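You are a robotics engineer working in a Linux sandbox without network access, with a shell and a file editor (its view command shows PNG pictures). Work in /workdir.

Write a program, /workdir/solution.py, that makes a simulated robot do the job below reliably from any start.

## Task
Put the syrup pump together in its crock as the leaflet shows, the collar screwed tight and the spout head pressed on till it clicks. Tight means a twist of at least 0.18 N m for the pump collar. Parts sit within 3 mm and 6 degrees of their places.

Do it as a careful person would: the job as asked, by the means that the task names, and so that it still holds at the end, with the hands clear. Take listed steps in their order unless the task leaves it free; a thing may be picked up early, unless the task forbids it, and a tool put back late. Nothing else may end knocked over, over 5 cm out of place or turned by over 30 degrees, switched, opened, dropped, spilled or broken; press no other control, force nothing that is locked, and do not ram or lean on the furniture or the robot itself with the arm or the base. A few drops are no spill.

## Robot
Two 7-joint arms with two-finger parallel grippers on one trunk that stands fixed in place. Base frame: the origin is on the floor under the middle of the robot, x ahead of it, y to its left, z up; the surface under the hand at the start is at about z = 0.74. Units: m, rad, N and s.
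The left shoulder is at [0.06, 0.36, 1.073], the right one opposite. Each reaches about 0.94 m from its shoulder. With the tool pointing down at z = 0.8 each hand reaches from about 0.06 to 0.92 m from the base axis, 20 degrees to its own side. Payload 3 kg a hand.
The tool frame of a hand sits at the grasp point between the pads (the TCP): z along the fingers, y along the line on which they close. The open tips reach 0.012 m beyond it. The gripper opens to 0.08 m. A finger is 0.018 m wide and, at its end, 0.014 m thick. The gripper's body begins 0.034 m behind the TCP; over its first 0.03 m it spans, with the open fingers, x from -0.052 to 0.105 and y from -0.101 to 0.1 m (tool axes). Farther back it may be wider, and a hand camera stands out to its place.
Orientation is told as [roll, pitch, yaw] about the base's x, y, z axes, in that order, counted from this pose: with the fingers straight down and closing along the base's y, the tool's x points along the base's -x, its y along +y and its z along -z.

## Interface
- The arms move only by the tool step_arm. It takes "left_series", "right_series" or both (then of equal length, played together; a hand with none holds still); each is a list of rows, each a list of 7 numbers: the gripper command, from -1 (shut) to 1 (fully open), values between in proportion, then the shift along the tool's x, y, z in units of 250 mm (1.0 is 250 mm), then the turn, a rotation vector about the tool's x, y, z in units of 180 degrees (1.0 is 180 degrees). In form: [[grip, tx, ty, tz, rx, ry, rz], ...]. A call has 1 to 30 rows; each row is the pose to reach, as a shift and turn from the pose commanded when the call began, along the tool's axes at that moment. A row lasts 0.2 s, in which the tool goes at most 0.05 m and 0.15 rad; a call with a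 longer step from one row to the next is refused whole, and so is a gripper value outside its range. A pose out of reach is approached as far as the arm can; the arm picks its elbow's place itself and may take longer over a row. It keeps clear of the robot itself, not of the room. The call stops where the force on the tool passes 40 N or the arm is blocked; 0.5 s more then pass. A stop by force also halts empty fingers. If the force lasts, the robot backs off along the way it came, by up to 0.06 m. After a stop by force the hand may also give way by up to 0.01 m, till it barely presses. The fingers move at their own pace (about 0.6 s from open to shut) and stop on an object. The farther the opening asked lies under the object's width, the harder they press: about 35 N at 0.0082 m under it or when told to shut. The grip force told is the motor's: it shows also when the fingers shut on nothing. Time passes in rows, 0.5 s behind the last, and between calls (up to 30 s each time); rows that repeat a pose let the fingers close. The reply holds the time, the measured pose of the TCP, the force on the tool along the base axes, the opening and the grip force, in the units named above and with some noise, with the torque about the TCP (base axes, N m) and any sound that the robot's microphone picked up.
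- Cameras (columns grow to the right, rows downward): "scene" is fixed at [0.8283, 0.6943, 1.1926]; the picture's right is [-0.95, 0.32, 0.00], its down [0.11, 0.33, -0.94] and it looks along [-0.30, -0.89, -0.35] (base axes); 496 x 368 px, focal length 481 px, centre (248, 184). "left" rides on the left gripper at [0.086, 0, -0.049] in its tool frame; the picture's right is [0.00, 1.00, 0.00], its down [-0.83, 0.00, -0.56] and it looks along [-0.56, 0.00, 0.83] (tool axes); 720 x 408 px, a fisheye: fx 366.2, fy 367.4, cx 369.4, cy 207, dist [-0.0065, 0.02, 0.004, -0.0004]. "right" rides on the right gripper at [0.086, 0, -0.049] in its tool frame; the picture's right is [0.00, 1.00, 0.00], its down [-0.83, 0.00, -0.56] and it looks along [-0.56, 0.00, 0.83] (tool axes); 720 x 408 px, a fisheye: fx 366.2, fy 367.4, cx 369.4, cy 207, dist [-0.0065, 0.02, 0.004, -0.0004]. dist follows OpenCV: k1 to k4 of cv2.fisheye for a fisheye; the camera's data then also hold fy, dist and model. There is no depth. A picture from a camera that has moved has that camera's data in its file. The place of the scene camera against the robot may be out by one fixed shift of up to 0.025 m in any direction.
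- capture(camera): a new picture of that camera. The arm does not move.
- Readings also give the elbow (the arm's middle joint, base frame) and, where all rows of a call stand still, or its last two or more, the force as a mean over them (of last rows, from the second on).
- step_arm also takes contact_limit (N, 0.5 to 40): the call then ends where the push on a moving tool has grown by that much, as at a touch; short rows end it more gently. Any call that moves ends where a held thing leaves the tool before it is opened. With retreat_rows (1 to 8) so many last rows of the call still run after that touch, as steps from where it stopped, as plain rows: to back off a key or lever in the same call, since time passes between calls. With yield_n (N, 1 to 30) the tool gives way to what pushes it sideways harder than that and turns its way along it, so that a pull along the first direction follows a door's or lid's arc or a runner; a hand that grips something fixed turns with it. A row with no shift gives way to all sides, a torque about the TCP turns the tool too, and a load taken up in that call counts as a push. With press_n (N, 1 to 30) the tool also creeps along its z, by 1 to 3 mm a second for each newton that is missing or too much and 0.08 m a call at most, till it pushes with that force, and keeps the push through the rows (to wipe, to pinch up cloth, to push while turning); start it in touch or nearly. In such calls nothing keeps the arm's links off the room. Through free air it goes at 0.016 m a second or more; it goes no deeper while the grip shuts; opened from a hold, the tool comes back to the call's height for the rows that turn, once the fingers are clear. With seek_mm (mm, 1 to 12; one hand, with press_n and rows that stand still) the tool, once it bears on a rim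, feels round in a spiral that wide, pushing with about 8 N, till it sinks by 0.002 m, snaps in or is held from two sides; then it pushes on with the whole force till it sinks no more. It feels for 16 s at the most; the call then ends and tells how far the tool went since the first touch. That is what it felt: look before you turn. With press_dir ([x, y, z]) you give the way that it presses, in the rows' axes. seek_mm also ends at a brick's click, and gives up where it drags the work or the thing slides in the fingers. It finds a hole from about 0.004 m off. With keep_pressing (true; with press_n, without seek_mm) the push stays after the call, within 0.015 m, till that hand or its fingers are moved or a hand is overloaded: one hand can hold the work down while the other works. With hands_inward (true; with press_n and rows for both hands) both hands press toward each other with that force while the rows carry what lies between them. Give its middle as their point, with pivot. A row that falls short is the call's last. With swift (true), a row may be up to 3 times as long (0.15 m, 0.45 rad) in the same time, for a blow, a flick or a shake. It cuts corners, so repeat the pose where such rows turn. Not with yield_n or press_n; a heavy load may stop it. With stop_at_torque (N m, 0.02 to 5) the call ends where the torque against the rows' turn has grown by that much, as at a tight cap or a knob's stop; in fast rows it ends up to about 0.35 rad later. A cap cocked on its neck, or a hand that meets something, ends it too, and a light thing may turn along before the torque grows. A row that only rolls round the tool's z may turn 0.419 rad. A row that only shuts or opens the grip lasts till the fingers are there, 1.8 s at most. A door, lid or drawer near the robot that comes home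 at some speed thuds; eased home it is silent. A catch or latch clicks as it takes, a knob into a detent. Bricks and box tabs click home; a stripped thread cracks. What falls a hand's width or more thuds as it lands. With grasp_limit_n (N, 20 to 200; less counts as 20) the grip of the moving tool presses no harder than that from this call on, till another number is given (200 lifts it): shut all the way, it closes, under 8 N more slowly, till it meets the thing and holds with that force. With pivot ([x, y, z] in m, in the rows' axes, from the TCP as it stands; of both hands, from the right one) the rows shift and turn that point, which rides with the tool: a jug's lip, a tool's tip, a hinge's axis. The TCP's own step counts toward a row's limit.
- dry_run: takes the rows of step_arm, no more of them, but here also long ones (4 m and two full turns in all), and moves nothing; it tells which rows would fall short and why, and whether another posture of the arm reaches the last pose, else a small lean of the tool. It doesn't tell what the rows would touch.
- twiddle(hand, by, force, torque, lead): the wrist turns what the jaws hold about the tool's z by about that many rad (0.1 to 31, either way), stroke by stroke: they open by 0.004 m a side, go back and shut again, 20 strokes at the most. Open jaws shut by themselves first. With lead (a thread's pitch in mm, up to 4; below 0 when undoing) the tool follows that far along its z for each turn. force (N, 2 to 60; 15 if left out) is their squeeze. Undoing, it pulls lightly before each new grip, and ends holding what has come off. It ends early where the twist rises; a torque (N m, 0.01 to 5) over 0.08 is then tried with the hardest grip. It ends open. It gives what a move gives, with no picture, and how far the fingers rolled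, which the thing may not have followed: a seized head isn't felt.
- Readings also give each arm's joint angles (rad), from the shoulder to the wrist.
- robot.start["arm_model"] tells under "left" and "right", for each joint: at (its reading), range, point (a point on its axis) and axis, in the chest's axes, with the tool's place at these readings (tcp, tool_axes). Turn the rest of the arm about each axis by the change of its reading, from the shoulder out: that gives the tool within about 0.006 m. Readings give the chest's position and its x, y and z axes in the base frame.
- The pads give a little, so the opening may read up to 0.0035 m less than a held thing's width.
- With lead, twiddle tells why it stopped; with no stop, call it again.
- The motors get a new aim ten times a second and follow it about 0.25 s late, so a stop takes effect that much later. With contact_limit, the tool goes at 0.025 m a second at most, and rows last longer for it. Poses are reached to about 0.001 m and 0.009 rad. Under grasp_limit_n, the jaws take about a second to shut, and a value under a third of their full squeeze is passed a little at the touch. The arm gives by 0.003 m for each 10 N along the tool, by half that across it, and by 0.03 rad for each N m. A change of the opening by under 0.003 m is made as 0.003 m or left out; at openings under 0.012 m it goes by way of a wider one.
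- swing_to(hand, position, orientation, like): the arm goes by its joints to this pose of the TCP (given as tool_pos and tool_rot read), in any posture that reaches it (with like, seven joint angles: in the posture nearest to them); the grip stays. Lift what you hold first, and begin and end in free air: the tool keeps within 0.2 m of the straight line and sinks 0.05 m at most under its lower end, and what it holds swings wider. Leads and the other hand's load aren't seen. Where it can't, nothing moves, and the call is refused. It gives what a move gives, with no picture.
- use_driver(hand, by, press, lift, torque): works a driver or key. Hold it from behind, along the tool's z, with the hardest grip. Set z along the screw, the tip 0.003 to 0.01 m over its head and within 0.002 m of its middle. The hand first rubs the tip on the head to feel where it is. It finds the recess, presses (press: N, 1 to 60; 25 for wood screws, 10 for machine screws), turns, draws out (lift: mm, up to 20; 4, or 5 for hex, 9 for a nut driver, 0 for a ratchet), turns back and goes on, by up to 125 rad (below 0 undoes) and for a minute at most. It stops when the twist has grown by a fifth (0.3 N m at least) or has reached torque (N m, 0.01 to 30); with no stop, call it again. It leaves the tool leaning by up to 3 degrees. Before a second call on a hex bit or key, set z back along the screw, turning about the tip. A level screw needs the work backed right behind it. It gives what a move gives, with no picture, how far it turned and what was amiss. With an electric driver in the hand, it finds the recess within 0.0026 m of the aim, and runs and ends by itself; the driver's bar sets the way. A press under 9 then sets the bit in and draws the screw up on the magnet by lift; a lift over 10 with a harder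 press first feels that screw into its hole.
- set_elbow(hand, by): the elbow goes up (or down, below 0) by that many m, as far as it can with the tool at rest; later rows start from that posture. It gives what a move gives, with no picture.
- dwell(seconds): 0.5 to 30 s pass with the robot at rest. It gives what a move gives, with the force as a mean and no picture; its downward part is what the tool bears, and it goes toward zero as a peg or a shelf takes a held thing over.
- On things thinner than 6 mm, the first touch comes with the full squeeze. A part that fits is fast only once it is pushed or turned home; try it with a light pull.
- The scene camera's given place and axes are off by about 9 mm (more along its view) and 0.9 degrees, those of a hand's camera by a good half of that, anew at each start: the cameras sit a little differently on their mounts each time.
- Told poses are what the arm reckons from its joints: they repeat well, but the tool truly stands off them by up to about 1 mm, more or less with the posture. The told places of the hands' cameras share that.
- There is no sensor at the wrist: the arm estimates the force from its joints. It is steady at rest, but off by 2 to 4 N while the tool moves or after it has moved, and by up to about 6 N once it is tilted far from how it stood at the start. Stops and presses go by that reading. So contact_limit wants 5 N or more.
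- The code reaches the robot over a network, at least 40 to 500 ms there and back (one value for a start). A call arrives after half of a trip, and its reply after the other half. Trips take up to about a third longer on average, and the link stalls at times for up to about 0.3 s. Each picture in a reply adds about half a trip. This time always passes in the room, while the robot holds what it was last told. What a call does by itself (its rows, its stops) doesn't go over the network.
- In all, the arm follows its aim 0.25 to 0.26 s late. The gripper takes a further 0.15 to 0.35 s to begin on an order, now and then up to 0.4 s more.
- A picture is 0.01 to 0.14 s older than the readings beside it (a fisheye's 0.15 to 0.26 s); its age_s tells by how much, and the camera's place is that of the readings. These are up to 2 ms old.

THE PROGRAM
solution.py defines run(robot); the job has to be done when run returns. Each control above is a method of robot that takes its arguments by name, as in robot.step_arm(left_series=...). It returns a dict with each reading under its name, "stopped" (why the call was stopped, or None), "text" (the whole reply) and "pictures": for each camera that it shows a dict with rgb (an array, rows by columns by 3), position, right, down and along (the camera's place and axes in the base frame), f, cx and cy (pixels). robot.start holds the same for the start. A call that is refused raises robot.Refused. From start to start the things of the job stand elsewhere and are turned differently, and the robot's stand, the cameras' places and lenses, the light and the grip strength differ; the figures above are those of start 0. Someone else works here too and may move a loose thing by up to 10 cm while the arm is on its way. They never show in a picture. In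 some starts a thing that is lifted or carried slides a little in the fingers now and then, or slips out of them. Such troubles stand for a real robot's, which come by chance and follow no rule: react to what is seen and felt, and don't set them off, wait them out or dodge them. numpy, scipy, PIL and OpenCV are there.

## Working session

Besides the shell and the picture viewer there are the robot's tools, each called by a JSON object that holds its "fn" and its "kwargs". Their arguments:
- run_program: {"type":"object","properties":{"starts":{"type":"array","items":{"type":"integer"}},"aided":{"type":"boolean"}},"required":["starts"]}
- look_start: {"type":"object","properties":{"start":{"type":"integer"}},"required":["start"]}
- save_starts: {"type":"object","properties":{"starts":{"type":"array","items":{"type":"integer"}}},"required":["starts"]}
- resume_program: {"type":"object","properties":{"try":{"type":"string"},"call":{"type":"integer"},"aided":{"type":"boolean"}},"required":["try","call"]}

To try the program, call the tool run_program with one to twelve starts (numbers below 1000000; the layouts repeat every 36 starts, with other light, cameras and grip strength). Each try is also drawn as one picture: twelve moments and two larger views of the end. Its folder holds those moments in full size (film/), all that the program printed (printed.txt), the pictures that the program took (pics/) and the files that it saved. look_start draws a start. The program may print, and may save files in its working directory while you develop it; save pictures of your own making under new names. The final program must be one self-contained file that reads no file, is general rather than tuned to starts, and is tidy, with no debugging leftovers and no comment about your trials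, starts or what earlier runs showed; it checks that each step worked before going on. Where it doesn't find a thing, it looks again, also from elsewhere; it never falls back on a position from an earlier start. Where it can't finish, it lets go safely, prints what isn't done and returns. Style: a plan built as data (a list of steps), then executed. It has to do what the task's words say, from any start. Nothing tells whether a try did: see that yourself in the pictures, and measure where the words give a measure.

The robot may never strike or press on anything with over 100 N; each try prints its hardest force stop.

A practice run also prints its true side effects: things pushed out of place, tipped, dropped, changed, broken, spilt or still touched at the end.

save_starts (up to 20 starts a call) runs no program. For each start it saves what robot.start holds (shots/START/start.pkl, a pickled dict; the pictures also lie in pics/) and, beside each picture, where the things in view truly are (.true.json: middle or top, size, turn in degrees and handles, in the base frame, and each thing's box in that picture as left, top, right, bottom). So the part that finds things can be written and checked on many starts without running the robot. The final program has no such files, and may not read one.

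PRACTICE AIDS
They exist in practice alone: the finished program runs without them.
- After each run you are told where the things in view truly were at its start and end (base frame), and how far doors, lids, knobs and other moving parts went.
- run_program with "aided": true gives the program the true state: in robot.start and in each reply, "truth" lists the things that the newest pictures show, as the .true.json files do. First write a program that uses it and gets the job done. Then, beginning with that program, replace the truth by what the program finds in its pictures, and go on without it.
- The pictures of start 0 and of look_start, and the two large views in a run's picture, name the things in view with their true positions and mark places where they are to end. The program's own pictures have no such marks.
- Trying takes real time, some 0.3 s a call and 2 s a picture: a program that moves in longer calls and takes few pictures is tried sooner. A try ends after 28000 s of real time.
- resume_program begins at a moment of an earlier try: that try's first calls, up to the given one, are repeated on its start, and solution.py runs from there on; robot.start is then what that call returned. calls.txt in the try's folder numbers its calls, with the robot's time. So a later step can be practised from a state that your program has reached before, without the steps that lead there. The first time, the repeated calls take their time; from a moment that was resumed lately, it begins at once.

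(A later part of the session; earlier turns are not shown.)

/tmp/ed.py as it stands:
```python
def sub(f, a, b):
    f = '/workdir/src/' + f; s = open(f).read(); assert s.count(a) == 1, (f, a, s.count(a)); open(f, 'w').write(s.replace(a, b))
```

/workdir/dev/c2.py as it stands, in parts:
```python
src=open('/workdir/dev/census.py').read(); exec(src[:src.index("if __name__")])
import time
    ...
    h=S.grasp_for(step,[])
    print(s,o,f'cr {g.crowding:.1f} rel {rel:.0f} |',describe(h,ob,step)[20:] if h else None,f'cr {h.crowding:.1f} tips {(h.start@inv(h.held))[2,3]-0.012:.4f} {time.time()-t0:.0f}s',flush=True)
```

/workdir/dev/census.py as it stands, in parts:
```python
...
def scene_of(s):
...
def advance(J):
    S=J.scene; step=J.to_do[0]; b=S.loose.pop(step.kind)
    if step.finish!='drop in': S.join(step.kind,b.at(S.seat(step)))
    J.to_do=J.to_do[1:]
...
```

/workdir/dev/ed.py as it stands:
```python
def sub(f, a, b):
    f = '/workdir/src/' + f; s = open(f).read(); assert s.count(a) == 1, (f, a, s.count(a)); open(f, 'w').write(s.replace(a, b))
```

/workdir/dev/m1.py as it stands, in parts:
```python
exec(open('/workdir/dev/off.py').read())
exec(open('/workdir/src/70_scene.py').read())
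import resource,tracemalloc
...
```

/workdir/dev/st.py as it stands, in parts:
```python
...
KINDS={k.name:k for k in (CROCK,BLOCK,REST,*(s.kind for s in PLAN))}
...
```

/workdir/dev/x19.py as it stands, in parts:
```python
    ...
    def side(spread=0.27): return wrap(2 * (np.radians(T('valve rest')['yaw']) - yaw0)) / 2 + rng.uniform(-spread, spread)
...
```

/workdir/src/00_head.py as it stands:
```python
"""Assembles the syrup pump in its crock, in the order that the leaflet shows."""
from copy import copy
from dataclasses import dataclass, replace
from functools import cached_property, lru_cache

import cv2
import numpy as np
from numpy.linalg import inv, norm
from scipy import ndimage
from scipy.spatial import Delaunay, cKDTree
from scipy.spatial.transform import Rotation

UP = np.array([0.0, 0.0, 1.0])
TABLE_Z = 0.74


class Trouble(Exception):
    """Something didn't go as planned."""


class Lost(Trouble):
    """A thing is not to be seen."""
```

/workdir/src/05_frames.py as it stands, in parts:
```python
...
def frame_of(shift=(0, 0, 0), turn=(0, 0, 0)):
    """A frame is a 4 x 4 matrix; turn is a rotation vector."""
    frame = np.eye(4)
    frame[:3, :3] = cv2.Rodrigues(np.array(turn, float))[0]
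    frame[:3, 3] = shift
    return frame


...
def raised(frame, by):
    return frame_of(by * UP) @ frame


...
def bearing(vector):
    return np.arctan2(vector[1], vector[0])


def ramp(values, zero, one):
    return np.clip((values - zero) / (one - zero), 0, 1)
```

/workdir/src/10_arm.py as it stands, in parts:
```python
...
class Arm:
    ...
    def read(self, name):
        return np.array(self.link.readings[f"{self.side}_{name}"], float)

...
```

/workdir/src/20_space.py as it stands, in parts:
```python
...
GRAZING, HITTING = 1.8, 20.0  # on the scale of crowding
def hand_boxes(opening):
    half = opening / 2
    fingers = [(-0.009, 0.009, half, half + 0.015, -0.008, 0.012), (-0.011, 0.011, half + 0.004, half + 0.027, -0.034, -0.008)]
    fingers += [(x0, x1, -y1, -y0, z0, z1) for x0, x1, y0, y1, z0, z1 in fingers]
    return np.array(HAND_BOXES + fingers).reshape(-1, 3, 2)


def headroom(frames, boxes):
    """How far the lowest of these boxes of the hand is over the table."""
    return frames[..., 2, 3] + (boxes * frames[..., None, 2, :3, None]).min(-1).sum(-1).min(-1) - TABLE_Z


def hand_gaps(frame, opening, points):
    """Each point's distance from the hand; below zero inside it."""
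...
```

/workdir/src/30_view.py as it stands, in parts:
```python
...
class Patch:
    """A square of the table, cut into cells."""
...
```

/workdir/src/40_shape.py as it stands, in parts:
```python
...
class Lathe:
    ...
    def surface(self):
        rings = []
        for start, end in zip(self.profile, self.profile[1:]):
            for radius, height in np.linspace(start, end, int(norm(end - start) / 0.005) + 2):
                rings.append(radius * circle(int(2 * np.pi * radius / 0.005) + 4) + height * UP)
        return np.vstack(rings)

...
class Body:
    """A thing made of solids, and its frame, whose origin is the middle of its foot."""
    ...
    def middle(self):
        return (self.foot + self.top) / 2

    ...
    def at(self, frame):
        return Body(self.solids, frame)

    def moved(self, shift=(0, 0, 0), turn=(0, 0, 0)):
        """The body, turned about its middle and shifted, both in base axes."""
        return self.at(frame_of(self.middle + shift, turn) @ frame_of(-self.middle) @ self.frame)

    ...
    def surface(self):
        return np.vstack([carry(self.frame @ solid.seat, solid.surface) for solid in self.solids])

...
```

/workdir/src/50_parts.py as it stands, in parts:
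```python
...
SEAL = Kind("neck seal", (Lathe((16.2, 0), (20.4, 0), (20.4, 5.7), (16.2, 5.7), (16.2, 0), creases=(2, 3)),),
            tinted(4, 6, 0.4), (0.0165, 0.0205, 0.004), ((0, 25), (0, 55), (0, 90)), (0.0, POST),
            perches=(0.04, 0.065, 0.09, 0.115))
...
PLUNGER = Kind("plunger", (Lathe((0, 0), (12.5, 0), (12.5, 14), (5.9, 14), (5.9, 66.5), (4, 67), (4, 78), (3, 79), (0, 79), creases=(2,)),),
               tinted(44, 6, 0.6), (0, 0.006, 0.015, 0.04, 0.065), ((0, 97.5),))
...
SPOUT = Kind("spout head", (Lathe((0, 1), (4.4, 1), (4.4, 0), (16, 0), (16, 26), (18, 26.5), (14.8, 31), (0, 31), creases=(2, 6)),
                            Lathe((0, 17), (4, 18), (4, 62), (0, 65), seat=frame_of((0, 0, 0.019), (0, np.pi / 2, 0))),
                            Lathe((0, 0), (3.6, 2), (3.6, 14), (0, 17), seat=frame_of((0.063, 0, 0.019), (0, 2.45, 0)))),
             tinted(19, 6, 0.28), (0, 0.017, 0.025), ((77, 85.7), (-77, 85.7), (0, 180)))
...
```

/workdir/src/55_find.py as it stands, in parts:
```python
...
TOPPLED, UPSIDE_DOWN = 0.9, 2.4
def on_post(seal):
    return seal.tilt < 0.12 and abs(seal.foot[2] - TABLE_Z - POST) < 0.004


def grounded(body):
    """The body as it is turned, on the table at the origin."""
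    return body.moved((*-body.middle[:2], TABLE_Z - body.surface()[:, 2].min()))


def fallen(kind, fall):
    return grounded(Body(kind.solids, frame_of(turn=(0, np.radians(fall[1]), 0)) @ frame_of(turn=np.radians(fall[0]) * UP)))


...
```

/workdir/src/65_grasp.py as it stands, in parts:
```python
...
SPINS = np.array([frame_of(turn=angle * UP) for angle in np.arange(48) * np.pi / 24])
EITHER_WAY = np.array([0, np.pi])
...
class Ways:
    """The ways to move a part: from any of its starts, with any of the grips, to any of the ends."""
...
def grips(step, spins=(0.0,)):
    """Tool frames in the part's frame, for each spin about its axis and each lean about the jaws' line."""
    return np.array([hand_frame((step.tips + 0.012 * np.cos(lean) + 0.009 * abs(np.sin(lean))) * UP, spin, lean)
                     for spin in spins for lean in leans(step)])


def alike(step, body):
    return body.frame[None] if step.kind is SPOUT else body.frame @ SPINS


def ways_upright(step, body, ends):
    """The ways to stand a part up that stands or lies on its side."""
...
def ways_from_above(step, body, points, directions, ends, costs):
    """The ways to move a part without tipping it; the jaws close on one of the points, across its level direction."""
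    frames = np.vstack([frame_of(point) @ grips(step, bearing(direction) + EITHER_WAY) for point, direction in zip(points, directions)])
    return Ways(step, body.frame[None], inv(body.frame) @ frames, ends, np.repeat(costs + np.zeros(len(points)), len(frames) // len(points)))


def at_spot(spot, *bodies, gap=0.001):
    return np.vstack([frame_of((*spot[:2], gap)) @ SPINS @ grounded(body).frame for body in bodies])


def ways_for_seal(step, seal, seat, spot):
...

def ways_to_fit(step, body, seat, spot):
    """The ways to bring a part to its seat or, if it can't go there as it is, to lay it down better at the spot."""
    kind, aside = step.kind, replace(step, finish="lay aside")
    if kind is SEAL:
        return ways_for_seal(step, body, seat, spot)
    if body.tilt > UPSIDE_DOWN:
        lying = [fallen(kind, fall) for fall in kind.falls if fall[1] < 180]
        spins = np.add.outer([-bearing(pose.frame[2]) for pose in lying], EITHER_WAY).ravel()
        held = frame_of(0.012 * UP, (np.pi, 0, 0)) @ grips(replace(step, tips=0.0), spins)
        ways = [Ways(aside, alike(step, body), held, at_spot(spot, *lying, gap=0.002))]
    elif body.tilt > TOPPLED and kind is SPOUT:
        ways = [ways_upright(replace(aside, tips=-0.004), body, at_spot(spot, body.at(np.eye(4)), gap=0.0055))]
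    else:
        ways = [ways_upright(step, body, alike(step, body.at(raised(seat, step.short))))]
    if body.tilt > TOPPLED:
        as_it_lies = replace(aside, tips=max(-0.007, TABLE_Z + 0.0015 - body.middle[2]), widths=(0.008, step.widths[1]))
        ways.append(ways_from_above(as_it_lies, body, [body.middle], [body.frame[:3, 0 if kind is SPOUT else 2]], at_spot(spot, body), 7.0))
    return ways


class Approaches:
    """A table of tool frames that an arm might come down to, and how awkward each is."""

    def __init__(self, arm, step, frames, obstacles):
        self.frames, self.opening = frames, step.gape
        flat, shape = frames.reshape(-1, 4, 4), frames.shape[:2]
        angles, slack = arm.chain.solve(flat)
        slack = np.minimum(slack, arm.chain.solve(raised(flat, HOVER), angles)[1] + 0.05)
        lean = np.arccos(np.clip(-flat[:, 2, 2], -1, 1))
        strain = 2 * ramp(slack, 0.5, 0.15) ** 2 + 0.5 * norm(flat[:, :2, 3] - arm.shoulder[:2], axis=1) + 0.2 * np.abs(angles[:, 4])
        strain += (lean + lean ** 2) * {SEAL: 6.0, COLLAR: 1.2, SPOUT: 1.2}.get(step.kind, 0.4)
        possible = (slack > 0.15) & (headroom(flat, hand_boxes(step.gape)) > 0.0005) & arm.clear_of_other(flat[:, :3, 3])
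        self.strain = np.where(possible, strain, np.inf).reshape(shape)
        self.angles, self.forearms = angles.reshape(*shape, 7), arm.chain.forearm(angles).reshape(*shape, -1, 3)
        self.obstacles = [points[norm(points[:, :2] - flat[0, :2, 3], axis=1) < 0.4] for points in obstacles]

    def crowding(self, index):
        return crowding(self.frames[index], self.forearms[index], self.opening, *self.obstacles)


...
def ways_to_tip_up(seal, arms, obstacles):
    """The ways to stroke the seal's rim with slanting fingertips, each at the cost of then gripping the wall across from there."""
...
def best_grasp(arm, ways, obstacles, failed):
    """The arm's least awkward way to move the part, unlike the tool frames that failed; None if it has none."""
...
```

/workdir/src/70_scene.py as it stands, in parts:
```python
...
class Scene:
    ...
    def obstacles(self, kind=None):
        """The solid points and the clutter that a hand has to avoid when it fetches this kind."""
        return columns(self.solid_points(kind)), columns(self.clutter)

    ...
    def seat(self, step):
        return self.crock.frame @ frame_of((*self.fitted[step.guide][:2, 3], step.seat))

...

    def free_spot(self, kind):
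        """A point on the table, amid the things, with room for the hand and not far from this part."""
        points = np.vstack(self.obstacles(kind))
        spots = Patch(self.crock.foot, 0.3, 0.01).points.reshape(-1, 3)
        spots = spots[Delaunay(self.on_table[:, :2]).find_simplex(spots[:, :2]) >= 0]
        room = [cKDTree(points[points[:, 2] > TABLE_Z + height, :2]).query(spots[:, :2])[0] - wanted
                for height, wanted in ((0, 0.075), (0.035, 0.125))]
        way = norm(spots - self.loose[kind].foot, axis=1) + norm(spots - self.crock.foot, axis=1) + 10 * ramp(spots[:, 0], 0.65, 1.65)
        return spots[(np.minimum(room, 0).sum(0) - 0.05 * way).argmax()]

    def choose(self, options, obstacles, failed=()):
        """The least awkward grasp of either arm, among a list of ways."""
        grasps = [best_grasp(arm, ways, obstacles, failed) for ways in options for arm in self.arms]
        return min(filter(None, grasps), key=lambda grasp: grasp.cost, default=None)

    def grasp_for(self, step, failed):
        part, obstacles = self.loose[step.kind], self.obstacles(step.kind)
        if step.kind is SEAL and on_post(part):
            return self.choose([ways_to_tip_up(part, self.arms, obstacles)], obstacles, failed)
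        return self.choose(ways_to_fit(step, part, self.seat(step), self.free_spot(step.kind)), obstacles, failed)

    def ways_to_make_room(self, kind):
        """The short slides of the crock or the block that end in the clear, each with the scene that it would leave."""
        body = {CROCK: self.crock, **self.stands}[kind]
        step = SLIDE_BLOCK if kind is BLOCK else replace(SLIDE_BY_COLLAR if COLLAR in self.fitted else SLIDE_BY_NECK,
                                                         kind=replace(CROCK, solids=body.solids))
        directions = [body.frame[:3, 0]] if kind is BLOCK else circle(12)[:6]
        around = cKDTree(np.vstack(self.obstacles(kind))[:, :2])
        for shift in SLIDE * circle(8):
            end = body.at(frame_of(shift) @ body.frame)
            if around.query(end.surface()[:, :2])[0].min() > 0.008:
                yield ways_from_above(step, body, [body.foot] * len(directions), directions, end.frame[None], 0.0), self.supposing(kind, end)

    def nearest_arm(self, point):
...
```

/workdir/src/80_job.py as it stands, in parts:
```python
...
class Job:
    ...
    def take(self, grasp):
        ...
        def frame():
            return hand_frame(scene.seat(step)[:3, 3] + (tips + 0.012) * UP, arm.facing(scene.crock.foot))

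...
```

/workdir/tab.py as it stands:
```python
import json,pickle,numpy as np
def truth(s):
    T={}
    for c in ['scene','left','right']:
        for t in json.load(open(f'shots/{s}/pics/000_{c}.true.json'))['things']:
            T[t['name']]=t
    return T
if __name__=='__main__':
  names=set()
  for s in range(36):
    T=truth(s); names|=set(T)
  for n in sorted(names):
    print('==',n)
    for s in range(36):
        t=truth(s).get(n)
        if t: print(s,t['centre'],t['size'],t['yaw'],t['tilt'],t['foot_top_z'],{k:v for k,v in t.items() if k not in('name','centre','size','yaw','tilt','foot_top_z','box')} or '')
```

```bash
cd /workdir; cat src/55_find.py src/57_room.py
```

```text
# ---------------------------------------------------------------- finding things

LEVEL = np.eye(3)[:2]
TOPPLED, UPSIDE_DOWN = 0.9, 2.4


def on_post(seal):
    return seal.tilt < 0.12 and abs(seal.foot[2] - TABLE_Z - POST) < 0.004


def grounded(body):
    """The body as it is turned, on the table at the origin."""
    return body.moved((*-body.middle[:2], TABLE_Z - body.surface()[:, 2].min()))


def fallen(kind, fall):
    return grounded(Body(kind.solids, frame_of(turn=(0, np.radians(fall[1]), 0)) @ frame_of(turn=np.radians(fall[0]) * UP)))


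def colour_map(views, kind, patch, heights):
    """For each cell, how much of the kind's colour the views see there at these heights."""
    total, count = np.zeros((2, patch.count, patch.count), np.float32)
    for view in views:
        for height in heights:
            rates, shown = patch.seen_in(view, rated(view, kind.colour), height)
            total += rates * shown
            count += shown
    return total / np.maximum(count, len(heights) * min(len(views), 2))


def standing_spots(views, kind, stand, patch, count=6):
    """Bodies that stand at this height where the kind's colour shows in the kind's size."""
    inner, outer, *heights = kind.spot
    steps = np.arange(-int((outer + 0.016) / patch.cell), int((outer + 0.016) / patch.cell) + 1) * patch.cell
    radii = np.hypot(*np.meshgrid(steps, steps))
    inside = (radii >= inner) & (radii <= outer)
    outside = (radii > outer + 0.005) & (radii < outer + 0.016) | (radii < inner - 0.005)
    ratings = cv2.filter2D(colour_map(views, kind, patch, stand + np.array(heights)), -1, inside / inside.sum() - outside / outside.sum())
    peaks = (ratings == cv2.dilate(ratings, inside.astype(np.uint8) | (radii < inner + 0.006))) & (ratings > 0.15)
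    return [Body(kind.solids, frame_of(foot + stand * UP)) for foot in patch.points[peaks][np.argsort(-ratings[peaks])[:count]]]


def fallen_spots(views, kind, fall, patch, count=6):
    """Bodies that lie on the table in this way, where their outline from above and their colour suit the views."""
    body = fallen(kind, fall)
    height = body.middle[2] - TABLE_Z
    edges, seen = np.zeros((patch.count, patch.count, 2), np.float32), 2.0
    for view in views:
        level, shown = patch.seen_in(view, view.smooth, height)
        shown = cv2.erode(shown, None)[..., None]
        edges, seen = edges + edges_of(level, 5 * view.grain) * shown, seen + shown
    layers = np.dstack([cv2.GaussianBlur(edges / seen, (0, 0), 1), colour_map(views, kind, patch, [height])]).astype(np.float32)
    points, tangents = body.contour(2 * UP, patch.cell)
    if kind.plain:  # a shiny tube is streaked all over along its axis
        points = np.vstack([points, body.solids[0].surface])
        tangents = np.vstack([tangents, np.tile(UP, (len(points) - len(tangents), 1))])
    bare = ~body.hides(carry(body.frame, points), 2 * UP)

    def summed(layer, places, weights):
        kernel = np.zeros((81, 81), np.float32)
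        np.add.at(kernel, tuple(np.round(places[:, 1::-1].T / patch.cell).astype(int) + 40), weights / len(places))
        return cv2.filter2D(layers[..., layer], -1, kernel)

    def rate(turned):
        normals = doubled(np.cross(UP, tangents[bare] @ turned.frame[:3, :3].T))
        outline = sum(summed(k, carry(turned.frame, points[bare]), normals[:, k]) for k in (0, 1))
        return outline if kind.plain else outline * summed(2, turned.surface(), 1.0)

    bodies = [body.moved(turn=yaw * UP) for yaw in np.arange(48) * np.pi / 24]
    ratings = np.array([rate(turned) for turned in bodies])
    best = ratings.max(0)
    peaks = np.argwhere((best == cv2.dilate(best, np.ones((19, 19)))) & (best > 0.1 * best.max()))
    return [bodies[ratings[:, row, column].argmax()].moved(patch.points[row, column] * [1, 1, 0], yaw * UP)
            for row, column in peaks[np.argsort(-best[tuple(peaks.T)])[:count]] for yaw in (0, np.pi)]


def best_views(views, body, others, count=6):
    """The views that show most of the body's outline."""
    views = [view for view in views if view.shows(view.project(body.middle))]
    lengths = [len(body.outline(view, others)[0]) / norm(view.frame[:3, 3] - body.middle) for view in views]
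    return [views[k] for k in np.argsort(lengths)[::-1][:count] if lengths[k] > 0]


def outline_match(views, body, others=()):
    """How well the pictures' edges follow the body's outline, from 0 to 1."""
    matches = np.concatenate([edge_match(view, *body.outline(view, others)[1:]) for view in views])
    return float(matches.sum() / max(len(matches), 12))


def colour_share(views, colour, points):
    """The share of the points at which the views see this colour."""
    pixels = np.array([view.project(points) for view in views])
    coloured = sum(sample(rated(view, colour), at).sum() for view, at in zip(views, pixels))
    return coloured / max(sum(view.shows(at).sum() for view, at in zip(views, pixels)), 1)


def likeness(views, kind, body, others=()):
    """How well both the body's outline and the kind's colour suit the views, from 0 to 1."""
    return outline_match(views, body, others) * (1 if kind.plain else ramp(colour_share(views, kind.colour, body.surface()), 0, 0.4))


def turned_to_colour(views, body):
    """The spout head, turned about its axis so that its tube lies where the views see its colour."""
    tube = carry(SPOUT.solids[1].seat, np.linspace(0.024, 0.06, 8)[:, None] * UP)
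    frames = [body.frame @ frame_of(turn=angle * UP) for angle in np.arange(0, 2 * np.pi, 0.02)]
    points, head = np.array([carry(frame, tube) for frame in frames]), Body(body.solids[:1], body.frame)
    ratings = sum(sample(rated(view, SPOUT.colour) * view.without([head]).open, view.project(points)).mean(1) for view in views)
    narrow, broad = (ndimage.gaussian_filter1d(ratings, width, mode="wrap") for width in (3, 20))
    return body.at(frames[(narrow - broad).argmax()])


def tipped_to_colour(views, seal):
    """The seal, shifted and tipped in any way, so that its wall lies where the views see its colour."""
    seal = seal.at(frame_of(seal.middle - norm(seal.middle - seal.foot) * UP))
    cube = np.stack(np.meshgrid(*[np.linspace(-1, 1, 7)] * 3), -1).reshape(-1, 3)
    for within, most, blur in ((0.015, 1.5, 5), (0.005, 0.3, 2), (0.0017, 0.1, 1)):
        turns = [share * most * way @ seal.frame[:3, :3].T for share in np.linspace(0, 1, 7) for way in circle(int(24 * share) + 1)]
        walls = np.array([carry(seal.moved(turn=turn).frame, 0.0183 * circle(20) + 0.003 * UP) for turn in turns])
        points = within * cube[:, None, None] + walls
        ratings = sum(sample(cv2.GaussianBlur(rated(view, SEAL.colour), (0, 0), blur), view.project(points)).mean(-1) for view in views)
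        shift, turn = np.unravel_index(ratings.argmax(), ratings.shape)
        seal = seal.moved(within * cube[shift], turns[turn])
    return seal.at(seal.frame @ frame_of(0.0057 * UP, (np.pi, 0, 0))) if seal.tilt > np.pi / 2 else seal


def fit_pose(views, kind, body, others=(), free=False):
    """The body, moved a little on its support so that it suits the views; if free, also lifted and tipped."""
    yaw = 0.05 if kind is SPOUT or body.tilt > 0.2 else 0.0
    spread = np.array([0.002, 0.002, 0.002 * free, 0.03 * free, 0.03 * free, yaw])
    return fit_edges(views, lambda n: body.moved(n[:3], n[3:]), spread, (8, 5, 3, 2, 2) if free else (4, 2, 2), others)[0]


def fit_seal(views, seal, others):
    """The seal as it lies near this place, which may be aslant; on the table and on its post it lies level."""
    seal = fit_pose(views, SEAL, tipped_to_colour(views, seal), others, free=True)
    for stand in SEAL.stands:
        if seal.tilt < 0.1 and abs(seal.foot[2] - TABLE_Z - stand) < 0.002:
            return fit_pose(views, SEAL, seal.at(frame_of((*seal.foot[:2], TABLE_Z + stand))), others)
    return seal


def settle(views, kind, body, within, others=()):
    """The body, shifted on its support by up to within m so that it suits the views."""
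    return fit_pose(views, kind, slide_to_edges(views, body, LEVEL, within, others), others)


def search(views, kind, patch, others=(), or_fallen=False):
    """The places where the kind may stand, or also lie, best first, each as a rating from 0 to 1 and a body."""
    bodies = [body for stand in kind.stands + kind.perches * or_fallen for body in standing_spots(views, kind, stand, patch)]
    bodies += [body for fall in kind.falls if or_fallen for body in fallen_spots(views, kind, fall, patch)]
    found = []
    for body in bodies:
        near = best_views(views, body, others)
        if near and kind is SPOUT and body.tilt < TOPPLED:
            body = turned_to_colour(near, body.at(slide_to_edges(near, Body(body.solids[:1], body.frame), LEVEL, kind.vague, others).frame))
        if near:
            body = settle(near, kind, body, kind.vague, others)
            found.append((likeness(near, kind, body, others) * min(len(near), 2) / 2, body))
    return sorted(found, key=lambda entry: -entry[0])


def label_bearing(views, crock):
    """The direction in which the crock's dark label faces, and how clearly it shows (0 to 1)."""
    outward = circle(720)
    points = crock.foot + 0.056 * outward + np.array([0.034, 0.038, 0.070, 0.074])[:, None, None] * UP
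    total, weight = np.zeros((2, len(outward)))
    for view in views:
        pixels = view.project(points)
        facing = ramp((unit(view.frame[:3, 3] - points) * outward).sum(-1), 0.1, 0.3) * view.shows(pixels)
        values = sample(view.colours[..., 2], pixels)
        beside = sample(view.colours[..., 2], view.project(points[:1] + 0.056 * UP))
        total += (facing * (2 * ramp(values / (beside + 0.01), 0.75, 0.5) - 1)).sum(0)
        weight += facing.sum(0)
    ratings = ndimage.uniform_filter1d(total / np.maximum(weight, 2), 201, mode="wrap")
    best = ndimage.gaussian_filter1d(ratings, 3, mode="wrap").argmax()
    return bearing(outward[best]), ratings[best]


def blue_patches(view, barrel):
    """How unevenly blue the barrel's bore is, in grey levels. The ball lies too deep to be lit, but it tints the wall."""
    mouth = barrel.top - 0.001 * UP + np.multiply.outer(np.arange(0.002, 0.012, 0.001), circle(40))
    red, _, blue = sample(cv2.GaussianBlur(view.smooth, (0, 0), 2), view.project(mouth)).reshape(-1, 3).T
    return np.std(blue - np.polyval(np.polyfit(red, blue, 1), red))
# ---------------------------------------------------------------- what else is on the table


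def agreed_edges(views, patch):
    """The points over the patch at which the views see the same edge, and how well they agree (0 to 1)."""
    images = [np.log(view.smooth.mean(2) + 20) for view in views]
    points, scores = [], []
    for height in np.arange(0, 0.28, 0.004):
        total = np.zeros((2, patch.count, patch.count), np.float32)
        count = total[0] + 5
        for view, image in zip(views, images):
            level, shown = patch.seen_in(view, image, height)
            shown = cv2.erode(shown, None)
            slope = slopes_of(level)
            total += slope * (shown / np.sqrt((slope ** 2).sum(0) + 0.015 ** 2))
            count += shown
        score = cv2.GaussianBlur((total ** 2).sum(0) / count ** 2, (0, 0), 0.8)
        if height == 0:
            score *= 1.15  # soft shadows suit any height; give them to the table
        points.append(patch.points[score > 0.17] + height * UP)
        scores.append(score[score > 0.17])
    return np.vstack(points), np.concatenate(scores)


def lumps_of(points):
    """For each point, the number of the lump that it belongs to, and that lump's size."""
    cells = ((points - points.min(0, initial=1)) / [0.012, 0.012, 0.02]).astype(int).T
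    filled = np.zeros(cells.max(1, initial=0) + 1)
    filled[tuple(cells)] = 1
    lumps = ndimage.label(filled, np.ones((3, 3, 3)))[0][tuple(cells)]
    return lumps, np.bincount(lumps)[lumps]


def standing_points(views, patch):
    """Points on whatever stands on the patch: the best edge along each line of sight, in lumps that reach the table."""
    points, scores = agreed_edges(views, patch)
    wins, seen = np.zeros((2, len(points)))
    for view in views:
        pixels = view.project(points)
        shown = view.shows(pixels)
        cells = tuple(pixels[shown].round().astype(int).T[::-1])
        best = np.zeros(view.open.shape, np.float32)
        np.maximum.at(best, cells, scores[shown])
        wins[shown] += scores[shown] >= 0.93 * cv2.dilate(best, None)[cells]
        seen += shown
    points = points[(wins >= np.maximum(0.55 * seen, 4)) & (points[:, 2] > TABLE_Z + 0.002)]
    lumps, sizes = lumps_of(points)
    return points[np.isin(lumps, lumps[points[:, 2] < TABLE_Z + 0.06]) & (sizes >= 25)]


def locate_stand(stand, points, origins):
    """The stand, at the one of these origins where its rims lie best on the points, and how well they do (0 to 1)."""
    cell = np.array([0.002, 0.002, 0.004])
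    corner = np.append(origins.min(0)[:2] - 0.16, TABLE_Z) - cell / 2
    shape = np.append((np.ptp(origins, axis=0)[:2] + 0.32) // cell[:2], 16).astype(int)
    volume = np.histogramdd((points - corner) / cell, shape, [(0, count) for count in shape])[0]
    volume = np.tanh(3 * ndimage.gaussian_filter(volume, (1, 1, 0.5)))
    rims = np.vstack([box.rim for box in stand.solids[:2]])

    def best(feet, yaws, order):
        ratings = np.array([ndimage.map_coordinates(volume, ((feet[:, None] + carry(frame_of(turn=yaw * UP), rims) - corner) / cell - 0.5).T,
                                                    order=order).mean(0) for yaw in yaws])
        turn, place = np.unravel_index(ratings.argmax(), ratings.shape)
        return feet[place], yaws[turn], ratings.max()

    foot, yaw, _ = best(origins, np.arange(0, 2 * np.pi, 0.06), 0)
    foot, yaw, rating = best(Patch(foot, 0.004, 0.0007).points.reshape(-1, 3), yaw + np.linspace(-0.08, 0.08, 17), 1)
    return Body(stand.solids, frame_of(foot, yaw * UP)), rating


def stands_among(points, middle, seal):
    """The stands that show among the standing points, by kind."""
    origins = Patch(middle, 0.48, 0.004).points.reshape(-1, 3)
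    level = points[np.abs(points[:, 2] - TABLE_Z - 0.05) < 0.003]
    places = {BLOCK: origins[cKDTree(level[:, :2]).query(origins[:, :2], distance_upper_bound=0.022)[0] < 1],
              REST: np.array([[*seal.foot[:2], TABLE_Z]] if seal and on_post(seal) else [])}
    found = {stand: locate_stand(stand, points, origins) for stand, origins in places.items() if len(origins)}
    for stand, (body, rating) in found.items(): note("stand", stand.name, rating, body.foot, np.degrees(bearing(body.frame[:3, 0])))
    return {stand: body for stand, (body, rating) in found.items() if rating > 0.18}


def clutter_among(points, known):
    """The points that belong to nothing known, without small lumps. What is tall may go on above what was seen."""
    points = points[cKDTree(known[:, :2]).query(points[:, :2])[0] > 0.018]
    points = points[lumps_of(points)[1] >= 120]
    tall = points[points[:, 2] > TABLE_Z + 0.16]
    return np.vstack([points, tall * [1, 1, 0] + (TABLE_Z + 0.28) * UP])
```

```bash
cd /workdir; cat dev/census.py; cat dev/slips.py | head -40; cat dev/off.py | head -30
```

```text
exec(open('/workdir/dev/st.py').read())
sys.path.insert(0,'/workdir'); import os; os.chdir('/workdir')
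from tab import truth
KN={'neck seal':SEAL,'pump barrel':BARREL,'valve ball':BALL,'pump spring':SPRING,'pump plunger':PLUNGER,'portion ring':RING,'pump collar':COLLAR,'spout head':SPOUT}
def alltruth(s):
    T={}
    for f in sorted(glob.glob(f'/workdir/runs/*_start{s}/state_*.pkl'),key=lambda f:-int(f.split('_')[-1][:-4])):
        try: T.update(pickle.load(open(f,'rb'))['T'])
        except Exception: pass
    T.update(truth(s)); return T
def scene_of(s):
    T=alltruth(s); r=R(); r.start=pickle.load(open(f'/workdir/shots/{s}/start.pkl','rb')); J=Job(r); S=J.scene
    fr=lambda t,d=0,z=.74: frame_of((*t['centre'][:2],z),np.radians(t['yaw']+d)*UP)
    S.crock=S.crock.at(fr(T['syrup crock'],-90))
    for n,k in KN.items():
        F=fr(T[n],-90,.756 if k is SEAL else .74)
        S.loose[k]=Body(k.solids,F@frame_of((-0.028*(k is SPOUT),0,0)))
    c=np.array(T['syrup crock']['centre'])
    b=T.get('drying block',dict(centre=c+[.159,.131,0],yaw=-135))
    S.stands={BLOCK:Body(BLOCK.solids,fr(b)@frame_of((-0.055,0,0))),REST:Body(REST.solids,frame_of(S.loose[SEAL].foot*[1,1,0]+.74*UP,np.radians(T['valve rest']['yaw'])*UP))}
    if 'syrup pump leaflet' in T:
        x,z=np.meshgrid(np.arange(-.21,.211,.012),np.arange(0.004,.265,.012)); S.clutter=carry(fr(T['syrup pump leaflet']),np.c_[x.ravel(),-0.097+0.56*z.ravel(),z.ravel()])
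    S.on_table=np.vstack([b.surface() for b in S.others(None)])
    return J
def advance(J):
    S=J.scene; step=J.to_do[0]; b=S.loose.pop(step.kind)
    if step.finish!='drop in': S.join(step.kind,b.at(S.seat(step)))
    J.to_do=J.to_do[1:]
def describe(g,obst,step):
    T=g.start@inv(g.held); fa=g.arm.chain.forearm(g.taking_posture[None])[0]
    return f"{step.kind.name} {g.step.finish} {g.arm.side[0]} cost {g.cost:.1f} lean {np.degrees(np.arccos(min(1,-T[2,2]))):.0f} gaps {[round(float(gaps(T,fa,g.step.gape,P).min(initial=1))*1e3,1) for P in obst]}"
def plan(J):
    S=J.scene; step=J.to_do[0]; kind=step.kind; spot,obst=S.free_spot(kind),S.obstacles(kind)
    G=[best_grasp(arm,w,obst,[]) for w in ways_to_fit(step,S.loose[kind],S.seat(step),spot) for arm in S.arms]
    return min(filter(None,G),key=lambda g:g.cost,default=None),obst
if __name__=='__main__':
  for s in map(int,sys.argv[1:]):
    J=scene_of(s); out=[]
    while J.to_do:
        step=J.to_do[0]; g,obst=plan(J)
        if not g or g.cost>3 or (g.step.finish=='lay aside' and step.kind is not SEAL): out.append(describe(g,obst,step) if g else step.kind.name+' NONE')
        advance(J)
    print(s,' | '.join(out),flush=True)
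import re,sys,glob,numpy as np,ast
from scipy.spatial.transform import Rotation as R
for f in sorted(sum([glob.glob(f'/workdir/runs/{a}*/trace.txt') for a in sys.argv[1:]],[])):
    ref=None; out=[]; n=0; tot=0; dist_tot=0
    for l in open(f):
        m=re.match(r'\[(\d+)\|([\d.]+)\] (\w+) (\d+) (.*?) ([lr]) (\[.*?\]) (\[.*?\]) (\[.*?\]) ([\d.-]+) ([\d.-]+) Mz (\S+) (.*?) T (\[.*?\]) (\S+) (\S+)',l)
        if not m: continue
        k,t,h=int(m[1]),float(m[2]),m[6]; p,r,T=(np.array(ast.literal_eval(m[i])) for i in(7,8,14)); w,g=float(m[10]),float(m[11]); Rm=R.from_euler('xyz',r).as_matrix()@np.diag([-1,1,-1]); loc=(T-p)@Rm*1e3; tilt=float(m[15])
        if ref and h!=ref['h']: continue
        if ref is None:
            if g>9 and w>0.003 and 'grasp_limit' in m[5] and p[2]<0.87: ref=dict(h=h,loc=loc,t=t,w=w,p=p,d=0,tl=None); n+=1
            continue
        ref['d']+=np.linalg.norm(p-ref['p']); ref['p']=p
        if ref['tl'] is None and ref['d']>0.005: ref['tl']=t
        d=loc-ref['loc']
        if 'left the tool' in m[13] and not (ref['w']>0.038 and ref['w']<0.041 and ref['d']<0.02): out.append(f"  OUT w{ref['w']} call {k} t+{t-ref['t']:.1f} d{ref['d']:.2f} z{p[2]:.2f} -> {T} {tilt}"); ref=None
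        elif g<5 and w>ref['w']+0.003: tot+=t-ref['t']; dist_tot+=ref['d']; ref=None
        elif np.linalg.norm(d)>2.6: out.append(f"  slide w{ref['w']}->{w} call {k} {m[3]} {m[5]} t+{t-ref['t']:.1f} d{ref['d']:.2f} z{p[2]:.2f} {d.round(1)} tilt {tilt}"); ref['loc']=loc
    print(f.split('/')[-2],'grasps',n,f'held {tot:.0f}s {dist_tot:.1f}m'); [print(o) for o in out]
"""offline harness: execs the src modules, loads saved views"""
import glob,pickle,sys,time
for f in sorted(glob.glob('/workdir/src/[0-6]*.py')): exec(compile(open(f).read(),f,'exec'))
np.set_printoptions(precision=4,suppress=True,linewidth=200)
cv2.setNumThreads(1)
class FakeLink:
    def __init__(s,k=0): s.readings=pickle.load(open(f'/workdir/shots/{k}/start.pkl','rb'))
def FakeArm(side): return Arm(FakeLink(),side)
def mkview(d,arms):
    h=d['hand']; a=arms[h]; p=d['pose'] if 'pose' in d else np.array([*d['pos'],*d['rot']]); a.link.readings.update({h+'_tool_pos':p[:3],h+'_tool_rot':p[3:],h+'_opening':d['w']}); v=View(d['pic'],a); v.tag=d.get('tag'); v.p=p; v.w=d['w']; v.d=d; return v
def load(s):
    D=pickle.load(open(sorted(glob.glob(f'/workdir/runs/*_start{s}/data.pkl'))[-1],'rb')); arms={h:FakeArm(h) for h in('left','right')}
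    return [mkview(d,arms) for d in D['views']],arms,D['T']
STARTS=[2,5,6,7,8,12,13,18,22,24,32,34]
def overlay(view,bodies,size=300,zoom=None,others=()):
    P=np.vstack([b.outline(view,[o for o in (*bodies,*others) if o is not b])[1] for b in bodies])
    if not len(P): return np.zeros((size,size,3),'u1')
    c=(P.min(0)+P.max(0))/2; z=zoom or size/(np.ptp(P,axis=0).max()+16)
    M=np.array([[-z,0,size/2+z*c[0]],[0,-z,size/2+z*c[1]]])
    im=cv2.warpAffine(view.rgb,M,(size,size),flags=cv2.INTER_CUBIC)
    for p in P@M[:,:2].T+M[:,2]: cv2.circle(im,(int(p[0]*16),int(p[1]*16)),14,(255,0,255),-1,cv2.LINE_AA,4)
    return im
def show(ims,n=4,name='a'):
    ims=list(ims); ims+= [np.zeros_like(ims[0])]*(-len(ims)%n)
    cv2.imwrite(f'/workdir/pics/{name}.png',np.vstack([np.hstack(ims[i:i+n]) for i in range(0,len(ims),n)])[...,::-1])
def loadc(s):
    V,arms,T=load(s); M=pickle.load(open('/workdir/dev/mounts.pkl','rb'))[s]
    for h in arms: arms[h].mount=M[0][h]
    return V,arms,T
def tomo(items,rr,zr,res=0.25,nang=72):
```

```bash
cd /workdir; cat dev/st.py; cat > /tmp/p1.py <<'E'
src=open('/workdir/dev/census.py').read(); exec(src[:src.index("if __name__")])
J=scene_of(23); S=J.scene
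while J.to_do[0].kind is not PLUNGER: advance(J)
step=J.to_do[0]
for yaw in range(0,360,30):
    b=fallen(PLUNGER,PLUNGER.falls[0]).moved((0.446,-0.2,0),np.radians(yaw)*UP); S.loose[PLUNGER]=b
    ob=S.obstacles(PLUNGER); W=ways_to_fit(step,b,S.seat(step),S.free_spot(PLUNGER)); out=[]
    for w in W:
        for arm in S.arms:
            g=best_grasp(arm,w,ob,[]); out.append(f'{g.cost:.1f}' if g else '-')
    w=W[0]; surface=Body(step.kind.solids,np.eye(4)).surface()
    clear=np.array([hand_gaps(grip, step.gape, surface).min() > 0.002 for grip in w.grips]); take,put=(Approaches(S.arms[1],step,f[:,None]@w.grips,ob) for f in (w.starts,w.ends))
    print(yaw,out,len(w.grips),clear.sum(),np.isfinite(take.strain).sum(),np.isfinite(put.strain).any(0).sum(),(headroom(take.frames[0],hand_boxes(step.gape))>0.0005).sum())
E
python3 /tmp/p1.py
```

```text
"""offline: load a saved state into a Job"""
import glob,pickle,sys,time
for f in sorted(glob.glob('/workdir/src/*.py')): exec(compile(open(f).read(),f,'exec'))
np.set_printoptions(precision=4,suppress=True,linewidth=200)
def note(*a,**k): pass
KINDS={k.name:k for k in (CROCK,BLOCK,REST,*(s.kind for s in PLAN))}
class R:
    Refused=KeyError
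    def __init__(s): s.start=pickle.load(open('/workdir/shots/0/start.pkl','rb'))
def state(path):
    D=pickle.load(open(path,'rb')); r=R(); r.start['arm_model']=D['model']; J=Job(r); S=J.scene
    S.crock=S.crock.at(D['crock'])
    for n,f in D['fitted'].items():
        if n!='crock': S.join(KINDS[n],Body(KINDS[n].solids,D['crock']@f))
    S.loose={KINDS[n]:Body(KINDS[n].solids,f) for n,f in D['loose'].items()}; S.clutter,S.on_table=D['clutter'],D['on_table']; S.stands={KINDS[n]:Body(KINDS[n].solids,f) for n,f in D['stands'].items()}
    J.to_do=J.to_do[-D['left']:]; J.failed=D['failed']; J.T=D['T']
    return J
def top(S,extra=(),name='a',c=None,sc=1000):
    import matplotlib; 
def plan_img(S,extra=(),sc=900):
    im=np.full((900,900,3),255,'u1'); c=S.crock.foot
    def px(P): return np.c_[450-(P[:,1]-c[1])*sc,450-(P[:,0]-c[0])*sc].astype(int)
    for P in (S.clutter,S.solid_points()):
        P=P[np.argsort(P[:,2])]
        col=cv2.applyColorMap(np.clip((P[:,2]-.74)/.3*255,0,255).astype('u1')[:,None],cv2.COLORMAP_JET)[:,0] if len(P) else []
        for p,k in zip(px(P),col): cv2.circle(im,tuple(map(int,p)),1,tuple(map(int,k)),-1)
    for P in extra: cv2.polylines(im,[px(P).astype(np.int32)],False,(0,0,0),1)
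    return im
0 ['-', '107.4', '-', '7.6'] 60 60 3 60 3
30 ['186.1', '185.7', '-', '7.5'] 60 60 3 60 3
60 ['53.4', '54.0', '-', '7.6'] 60 60 3 60 3
90 ['11.8', '13.0', '-', '7.7'] 60 60 2 60 3
120 ['6.3', '11.8', '-', '7.7'] 60 60 2 60 3
150 ['-', '54.0', '-', '7.6'] 60 60 2 60 3
180 ['-', '-', '-', '7.6'] 60 60 0 60 3
210 ['-', '-', '-', '7.5'] 60 60 0 60 3
240 ['-', '13.9', '-', '7.6'] 60 60 3 60 3
270 ['-', '19.7', '-', '7.7'] 60 60 3 60 3
300 ['-', '5.5', '-', '7.7'] 60 60 3 60 3
330 ['-', '6.2', '-', '7.6'] 60 60 3 60 3
```

```bash
cd /workdir; rm -rf src_bak6; cp -r src src_bak6; grep -h "grasp spring" runs/078_start120/log.txt runs/079_start123/log.txt | cut -c1-100; python3 - <<'E'
exec(open('dev/ed.py').read())
s=open('src/65_grasp.py').read()
a=s.index('def ways_to_fit('); b=s.index('class Approaches')
s=s[:a]+'''def ways_to_fit(step, body, seat, spot):
    """The ways to bring a part that stands or lies on its side to its seat. A lying spout head is stood up at the spot first."""
    if body.tilt > TOPPLED and step.kind is SPOUT:
        return ways_upright(replace(step, finish="lay aside", tips=-0.004), body, at_spot(spot, body.at(np.eye(4)), gap=0.0055))
    return ways_upright(step, body, alike(step, body.at(raised(seat, step.short))))


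def ways_to_lay(step, body, end, cost):
    """The ways to lay a fallen part on its side, in this frame."""
    aside = replace(step, finish="lay aside")
    if body.tilt > UPSIDE_DOWN:
        held = frame_of(0.012 * UP, (np.pi, 0, 0)) @ grips(replace(step, tips=0.0), EITHER_WAY - bearing(end[2]))
        return Ways(aside, alike(step, body), held, raised(end, 0.001)[None], cost)
    aside = replace(aside, tips=max(-0.007, TABLE_Z + 0.0015 - body.middle[2]), widths=(0.008, step.widths[1]))
    return ways_from_above(aside, body, [body.middle], [body.frame[:3, 0 if step.kind is SPOUT else 2]], end[None], cost)


'''+s[b:]
open('src/65_grasp.py','w').write(s)
s=open('src/70_scene.py').read()
a=s.index('    def free_spot('); b=s.index('    def choose(')
s=s[:a]+'''    def free_spots(self, kind):
        """A few points on the table, amid the things, with room for the hand and not far from this part; the best first."""
        points = np.vstack(self.obstacles(kind))
        spots = Patch(self.crock.foot, 0.3, 0.01).points.reshape(-1, 3)
        spots = spots[Delaunay(self.on_table[:, :2]).find_simplex(spots[:, :2]) >= 0]
        room = [cKDTree(points[points[:, 2] > TABLE_Z + height, :2]).query(spots[:, :2])[0] - wanted
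                for height, wanted in ((0, 0.075), (0.035, 0.125))]
        way = norm(spots - self.loose[kind].foot, axis=1) + norm(spots - self.crock.foot, axis=1) + 10 * ramp(spots[:, 0], 0.65, 1.65)
        ratings, best = np.minimum(room, 0).sum(0) - 0.05 * way, []
        while len(best) < 4 and (not best or ratings.max() > -0.06):
            best.append(spots[ratings.argmax()])
            ratings[norm(spots - best[-1], axis=1) < 0.06] = -np.inf
        return best

'''+s[b:]
a=s.index('    def grasp_for('); b=s.index('    def ways_to_make_room(')
s=s[:a]+'''    def grasp_for(self, step, failed):
        """The next move for the step's part. If it has fallen, that may be to lay it where it is easier to stand it up."""
        kind, part, seat = step.kind, self.loose[step.kind], self.seat(step)
        obstacles, spots = self.obstacles(kind), self.free_spots(kind)
        if kind is SEAL:
            options = [ways_to_tip_up(part, self.arms, obstacles)] if on_post(part) else ways_for_seal(step, part, seat, spots[0])
            return self.choose(options, obstacles, failed)
        if part.tilt > UPSIDE_DOWN:
            options, poses = [], [fallen(kind, fall) for fall in kind.falls if fall[1] < 180]
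        else:
            options, poses = [ways_to_fit(step, part, seat, spots[0])], [part] * (part.tilt > TOPPLED)
        for pose, spot in product(poses, spots):
            then = self.choose([replace(ways_to_fit(step, pose, seat, spot), starts=at_spot(spot, pose))], obstacles)
            if then:
                options.append(ways_to_lay(step, part, then.start, then.cost + 1.5))
        return self.choose(options, obstacles, failed)

'''+s[b:]
open('src/70_scene.py','w').write(s)
sub('00_head.py','from functools import cached_property, lru_cache\n','from functools import cached_property, lru_cache\nfrom itertools import product\n')
sub('65_grasp.py','''def at_spot(spot, *bodies, gap=0.001):
    return np.vstack([frame_of((*spot[:2], gap)) @ SPINS @ grounded(body).frame for body in bodies])''','''def at_spot(spot, body, gap=0.001):
    return frame_of((*spot[:2], gap)) @ SPINS @ grounded(body).frame''')
E
cat > dev/c3.py <<'E'
src=open('/workdir/dev/census.py').read(); exec(src[:src.index("if __name__")])
import time
seed=int(sys.argv[1]); rng=np.random.default_rng(seed); names=sys.argv[3:]
for n in range(int(sys.argv[2])):
    s=int(rng.integers(36)); J=scene_of(s); S=J.scene; kind=KINDS[names[n%len(names)]]
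    while J.to_do[0].kind is not kind: advance(J)
    step=J.to_do[0]; fall=kind.falls[rng.integers(len(kind.falls))]; P=cKDTree(np.vstack(S.obstacles(kind))[:,:2]); home=S.loose[kind].foot*[1,1,0]
    while 1:
        b=fallen(kind,fall).moved(home+rng.normal(0,.04,3)*[1,1,0],rng.uniform(0,7)*UP)
        if P.query(b.surface()[:,:2])[0].min()>0.001: break
    S.loose[kind]=b; o=f'{s} {kind.name} {fall} {b.middle[:2].round(2)}:'; t0=time.time(); ok=False
    for k in range(5):
        g=S.grasp_for(step,[])
        if not g: o+=' NONE'; break
        L=[np.degrees(np.arccos(min(1,-(f@inv(g.held))[2,2])))*-np.sign((f@inv(g.held))[2,0]+1e-9)*-1 for f in (g.start,g.end)]
        o+=f' [{g.step.finish[:3]} {g.arm.side[0]} c{g.cost:.1f} cr{g.crowding:.1f} {L[0]:.0f},{L[1]:.0f}]'
        if g.crowding>HITTING: break
        if g.step.finish!='lay aside': ok=True; break
        e=S.loose[kind].at(g.end); S.loose[kind]=grounded(e).moved(e.middle*[1,1,0])
    print(o,'' if ok else 'FAIL',f'{time.time()-t0:.0f}s',flush=True)
E
(OMP_NUM_THREADS=1 python3 dev/c3.py 1 16 barrel spring plunger 'portion ring' > /tmp/a.txt 2>&1 &  OMP_NUM_THREADS=1 python3 dev/c3.py 2 14 collar 'spout head' > /tmp/b.txt 2>&1; wait); cat /tmp/a.txt /tmp/b.txt
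```

```text
[379|668|v59] grasp spring drop in left 0.9706 4.916e-12 0 8.538e-07
[489|849|v81] grasp spring drop in left 2.957 0.01725 38.43 51.57
[377|685|v59] grasp spring drop in left 1.839 0.01102 28.65 28.65
[489|873|v81] grasp spring drop in left 1.42 0.0001753 17.19 17.19
Traceback (most recent call last):
  File "/workdir/dev/c3.py", line 13, in <module>
    g=S.grasp_for(step,[])
  File "/workdir/src/70_scene.py", line 80, in grasp_for
    options, poses = [ways_to_fit(step, part, seat, spots[0])], [part] * (part.tilt > TOPPLED)
                                                                ~~~~~~~^~~~~~~~~~~~~~~~~~~~~~~
TypeError: can't multiply sequence by non-int of type 'numpy.bool'
Traceback (most recent call last):
  File "/workdir/dev/c3.py", line 13, in <module>
    g=S.grasp_for(step,[])
  File "/workdir/src/70_scene.py", line 80, in grasp_for
    options, poses = [ways_to_fit(step, part, seat, spots[0])], [part] * (part.tilt > TOPPLED)
                                                                ~~~~~~~^~~~~~~~~~~~~~~~~~~~~~~
TypeError: can't multiply sequence by non-int of type 'numpy.bool'
```

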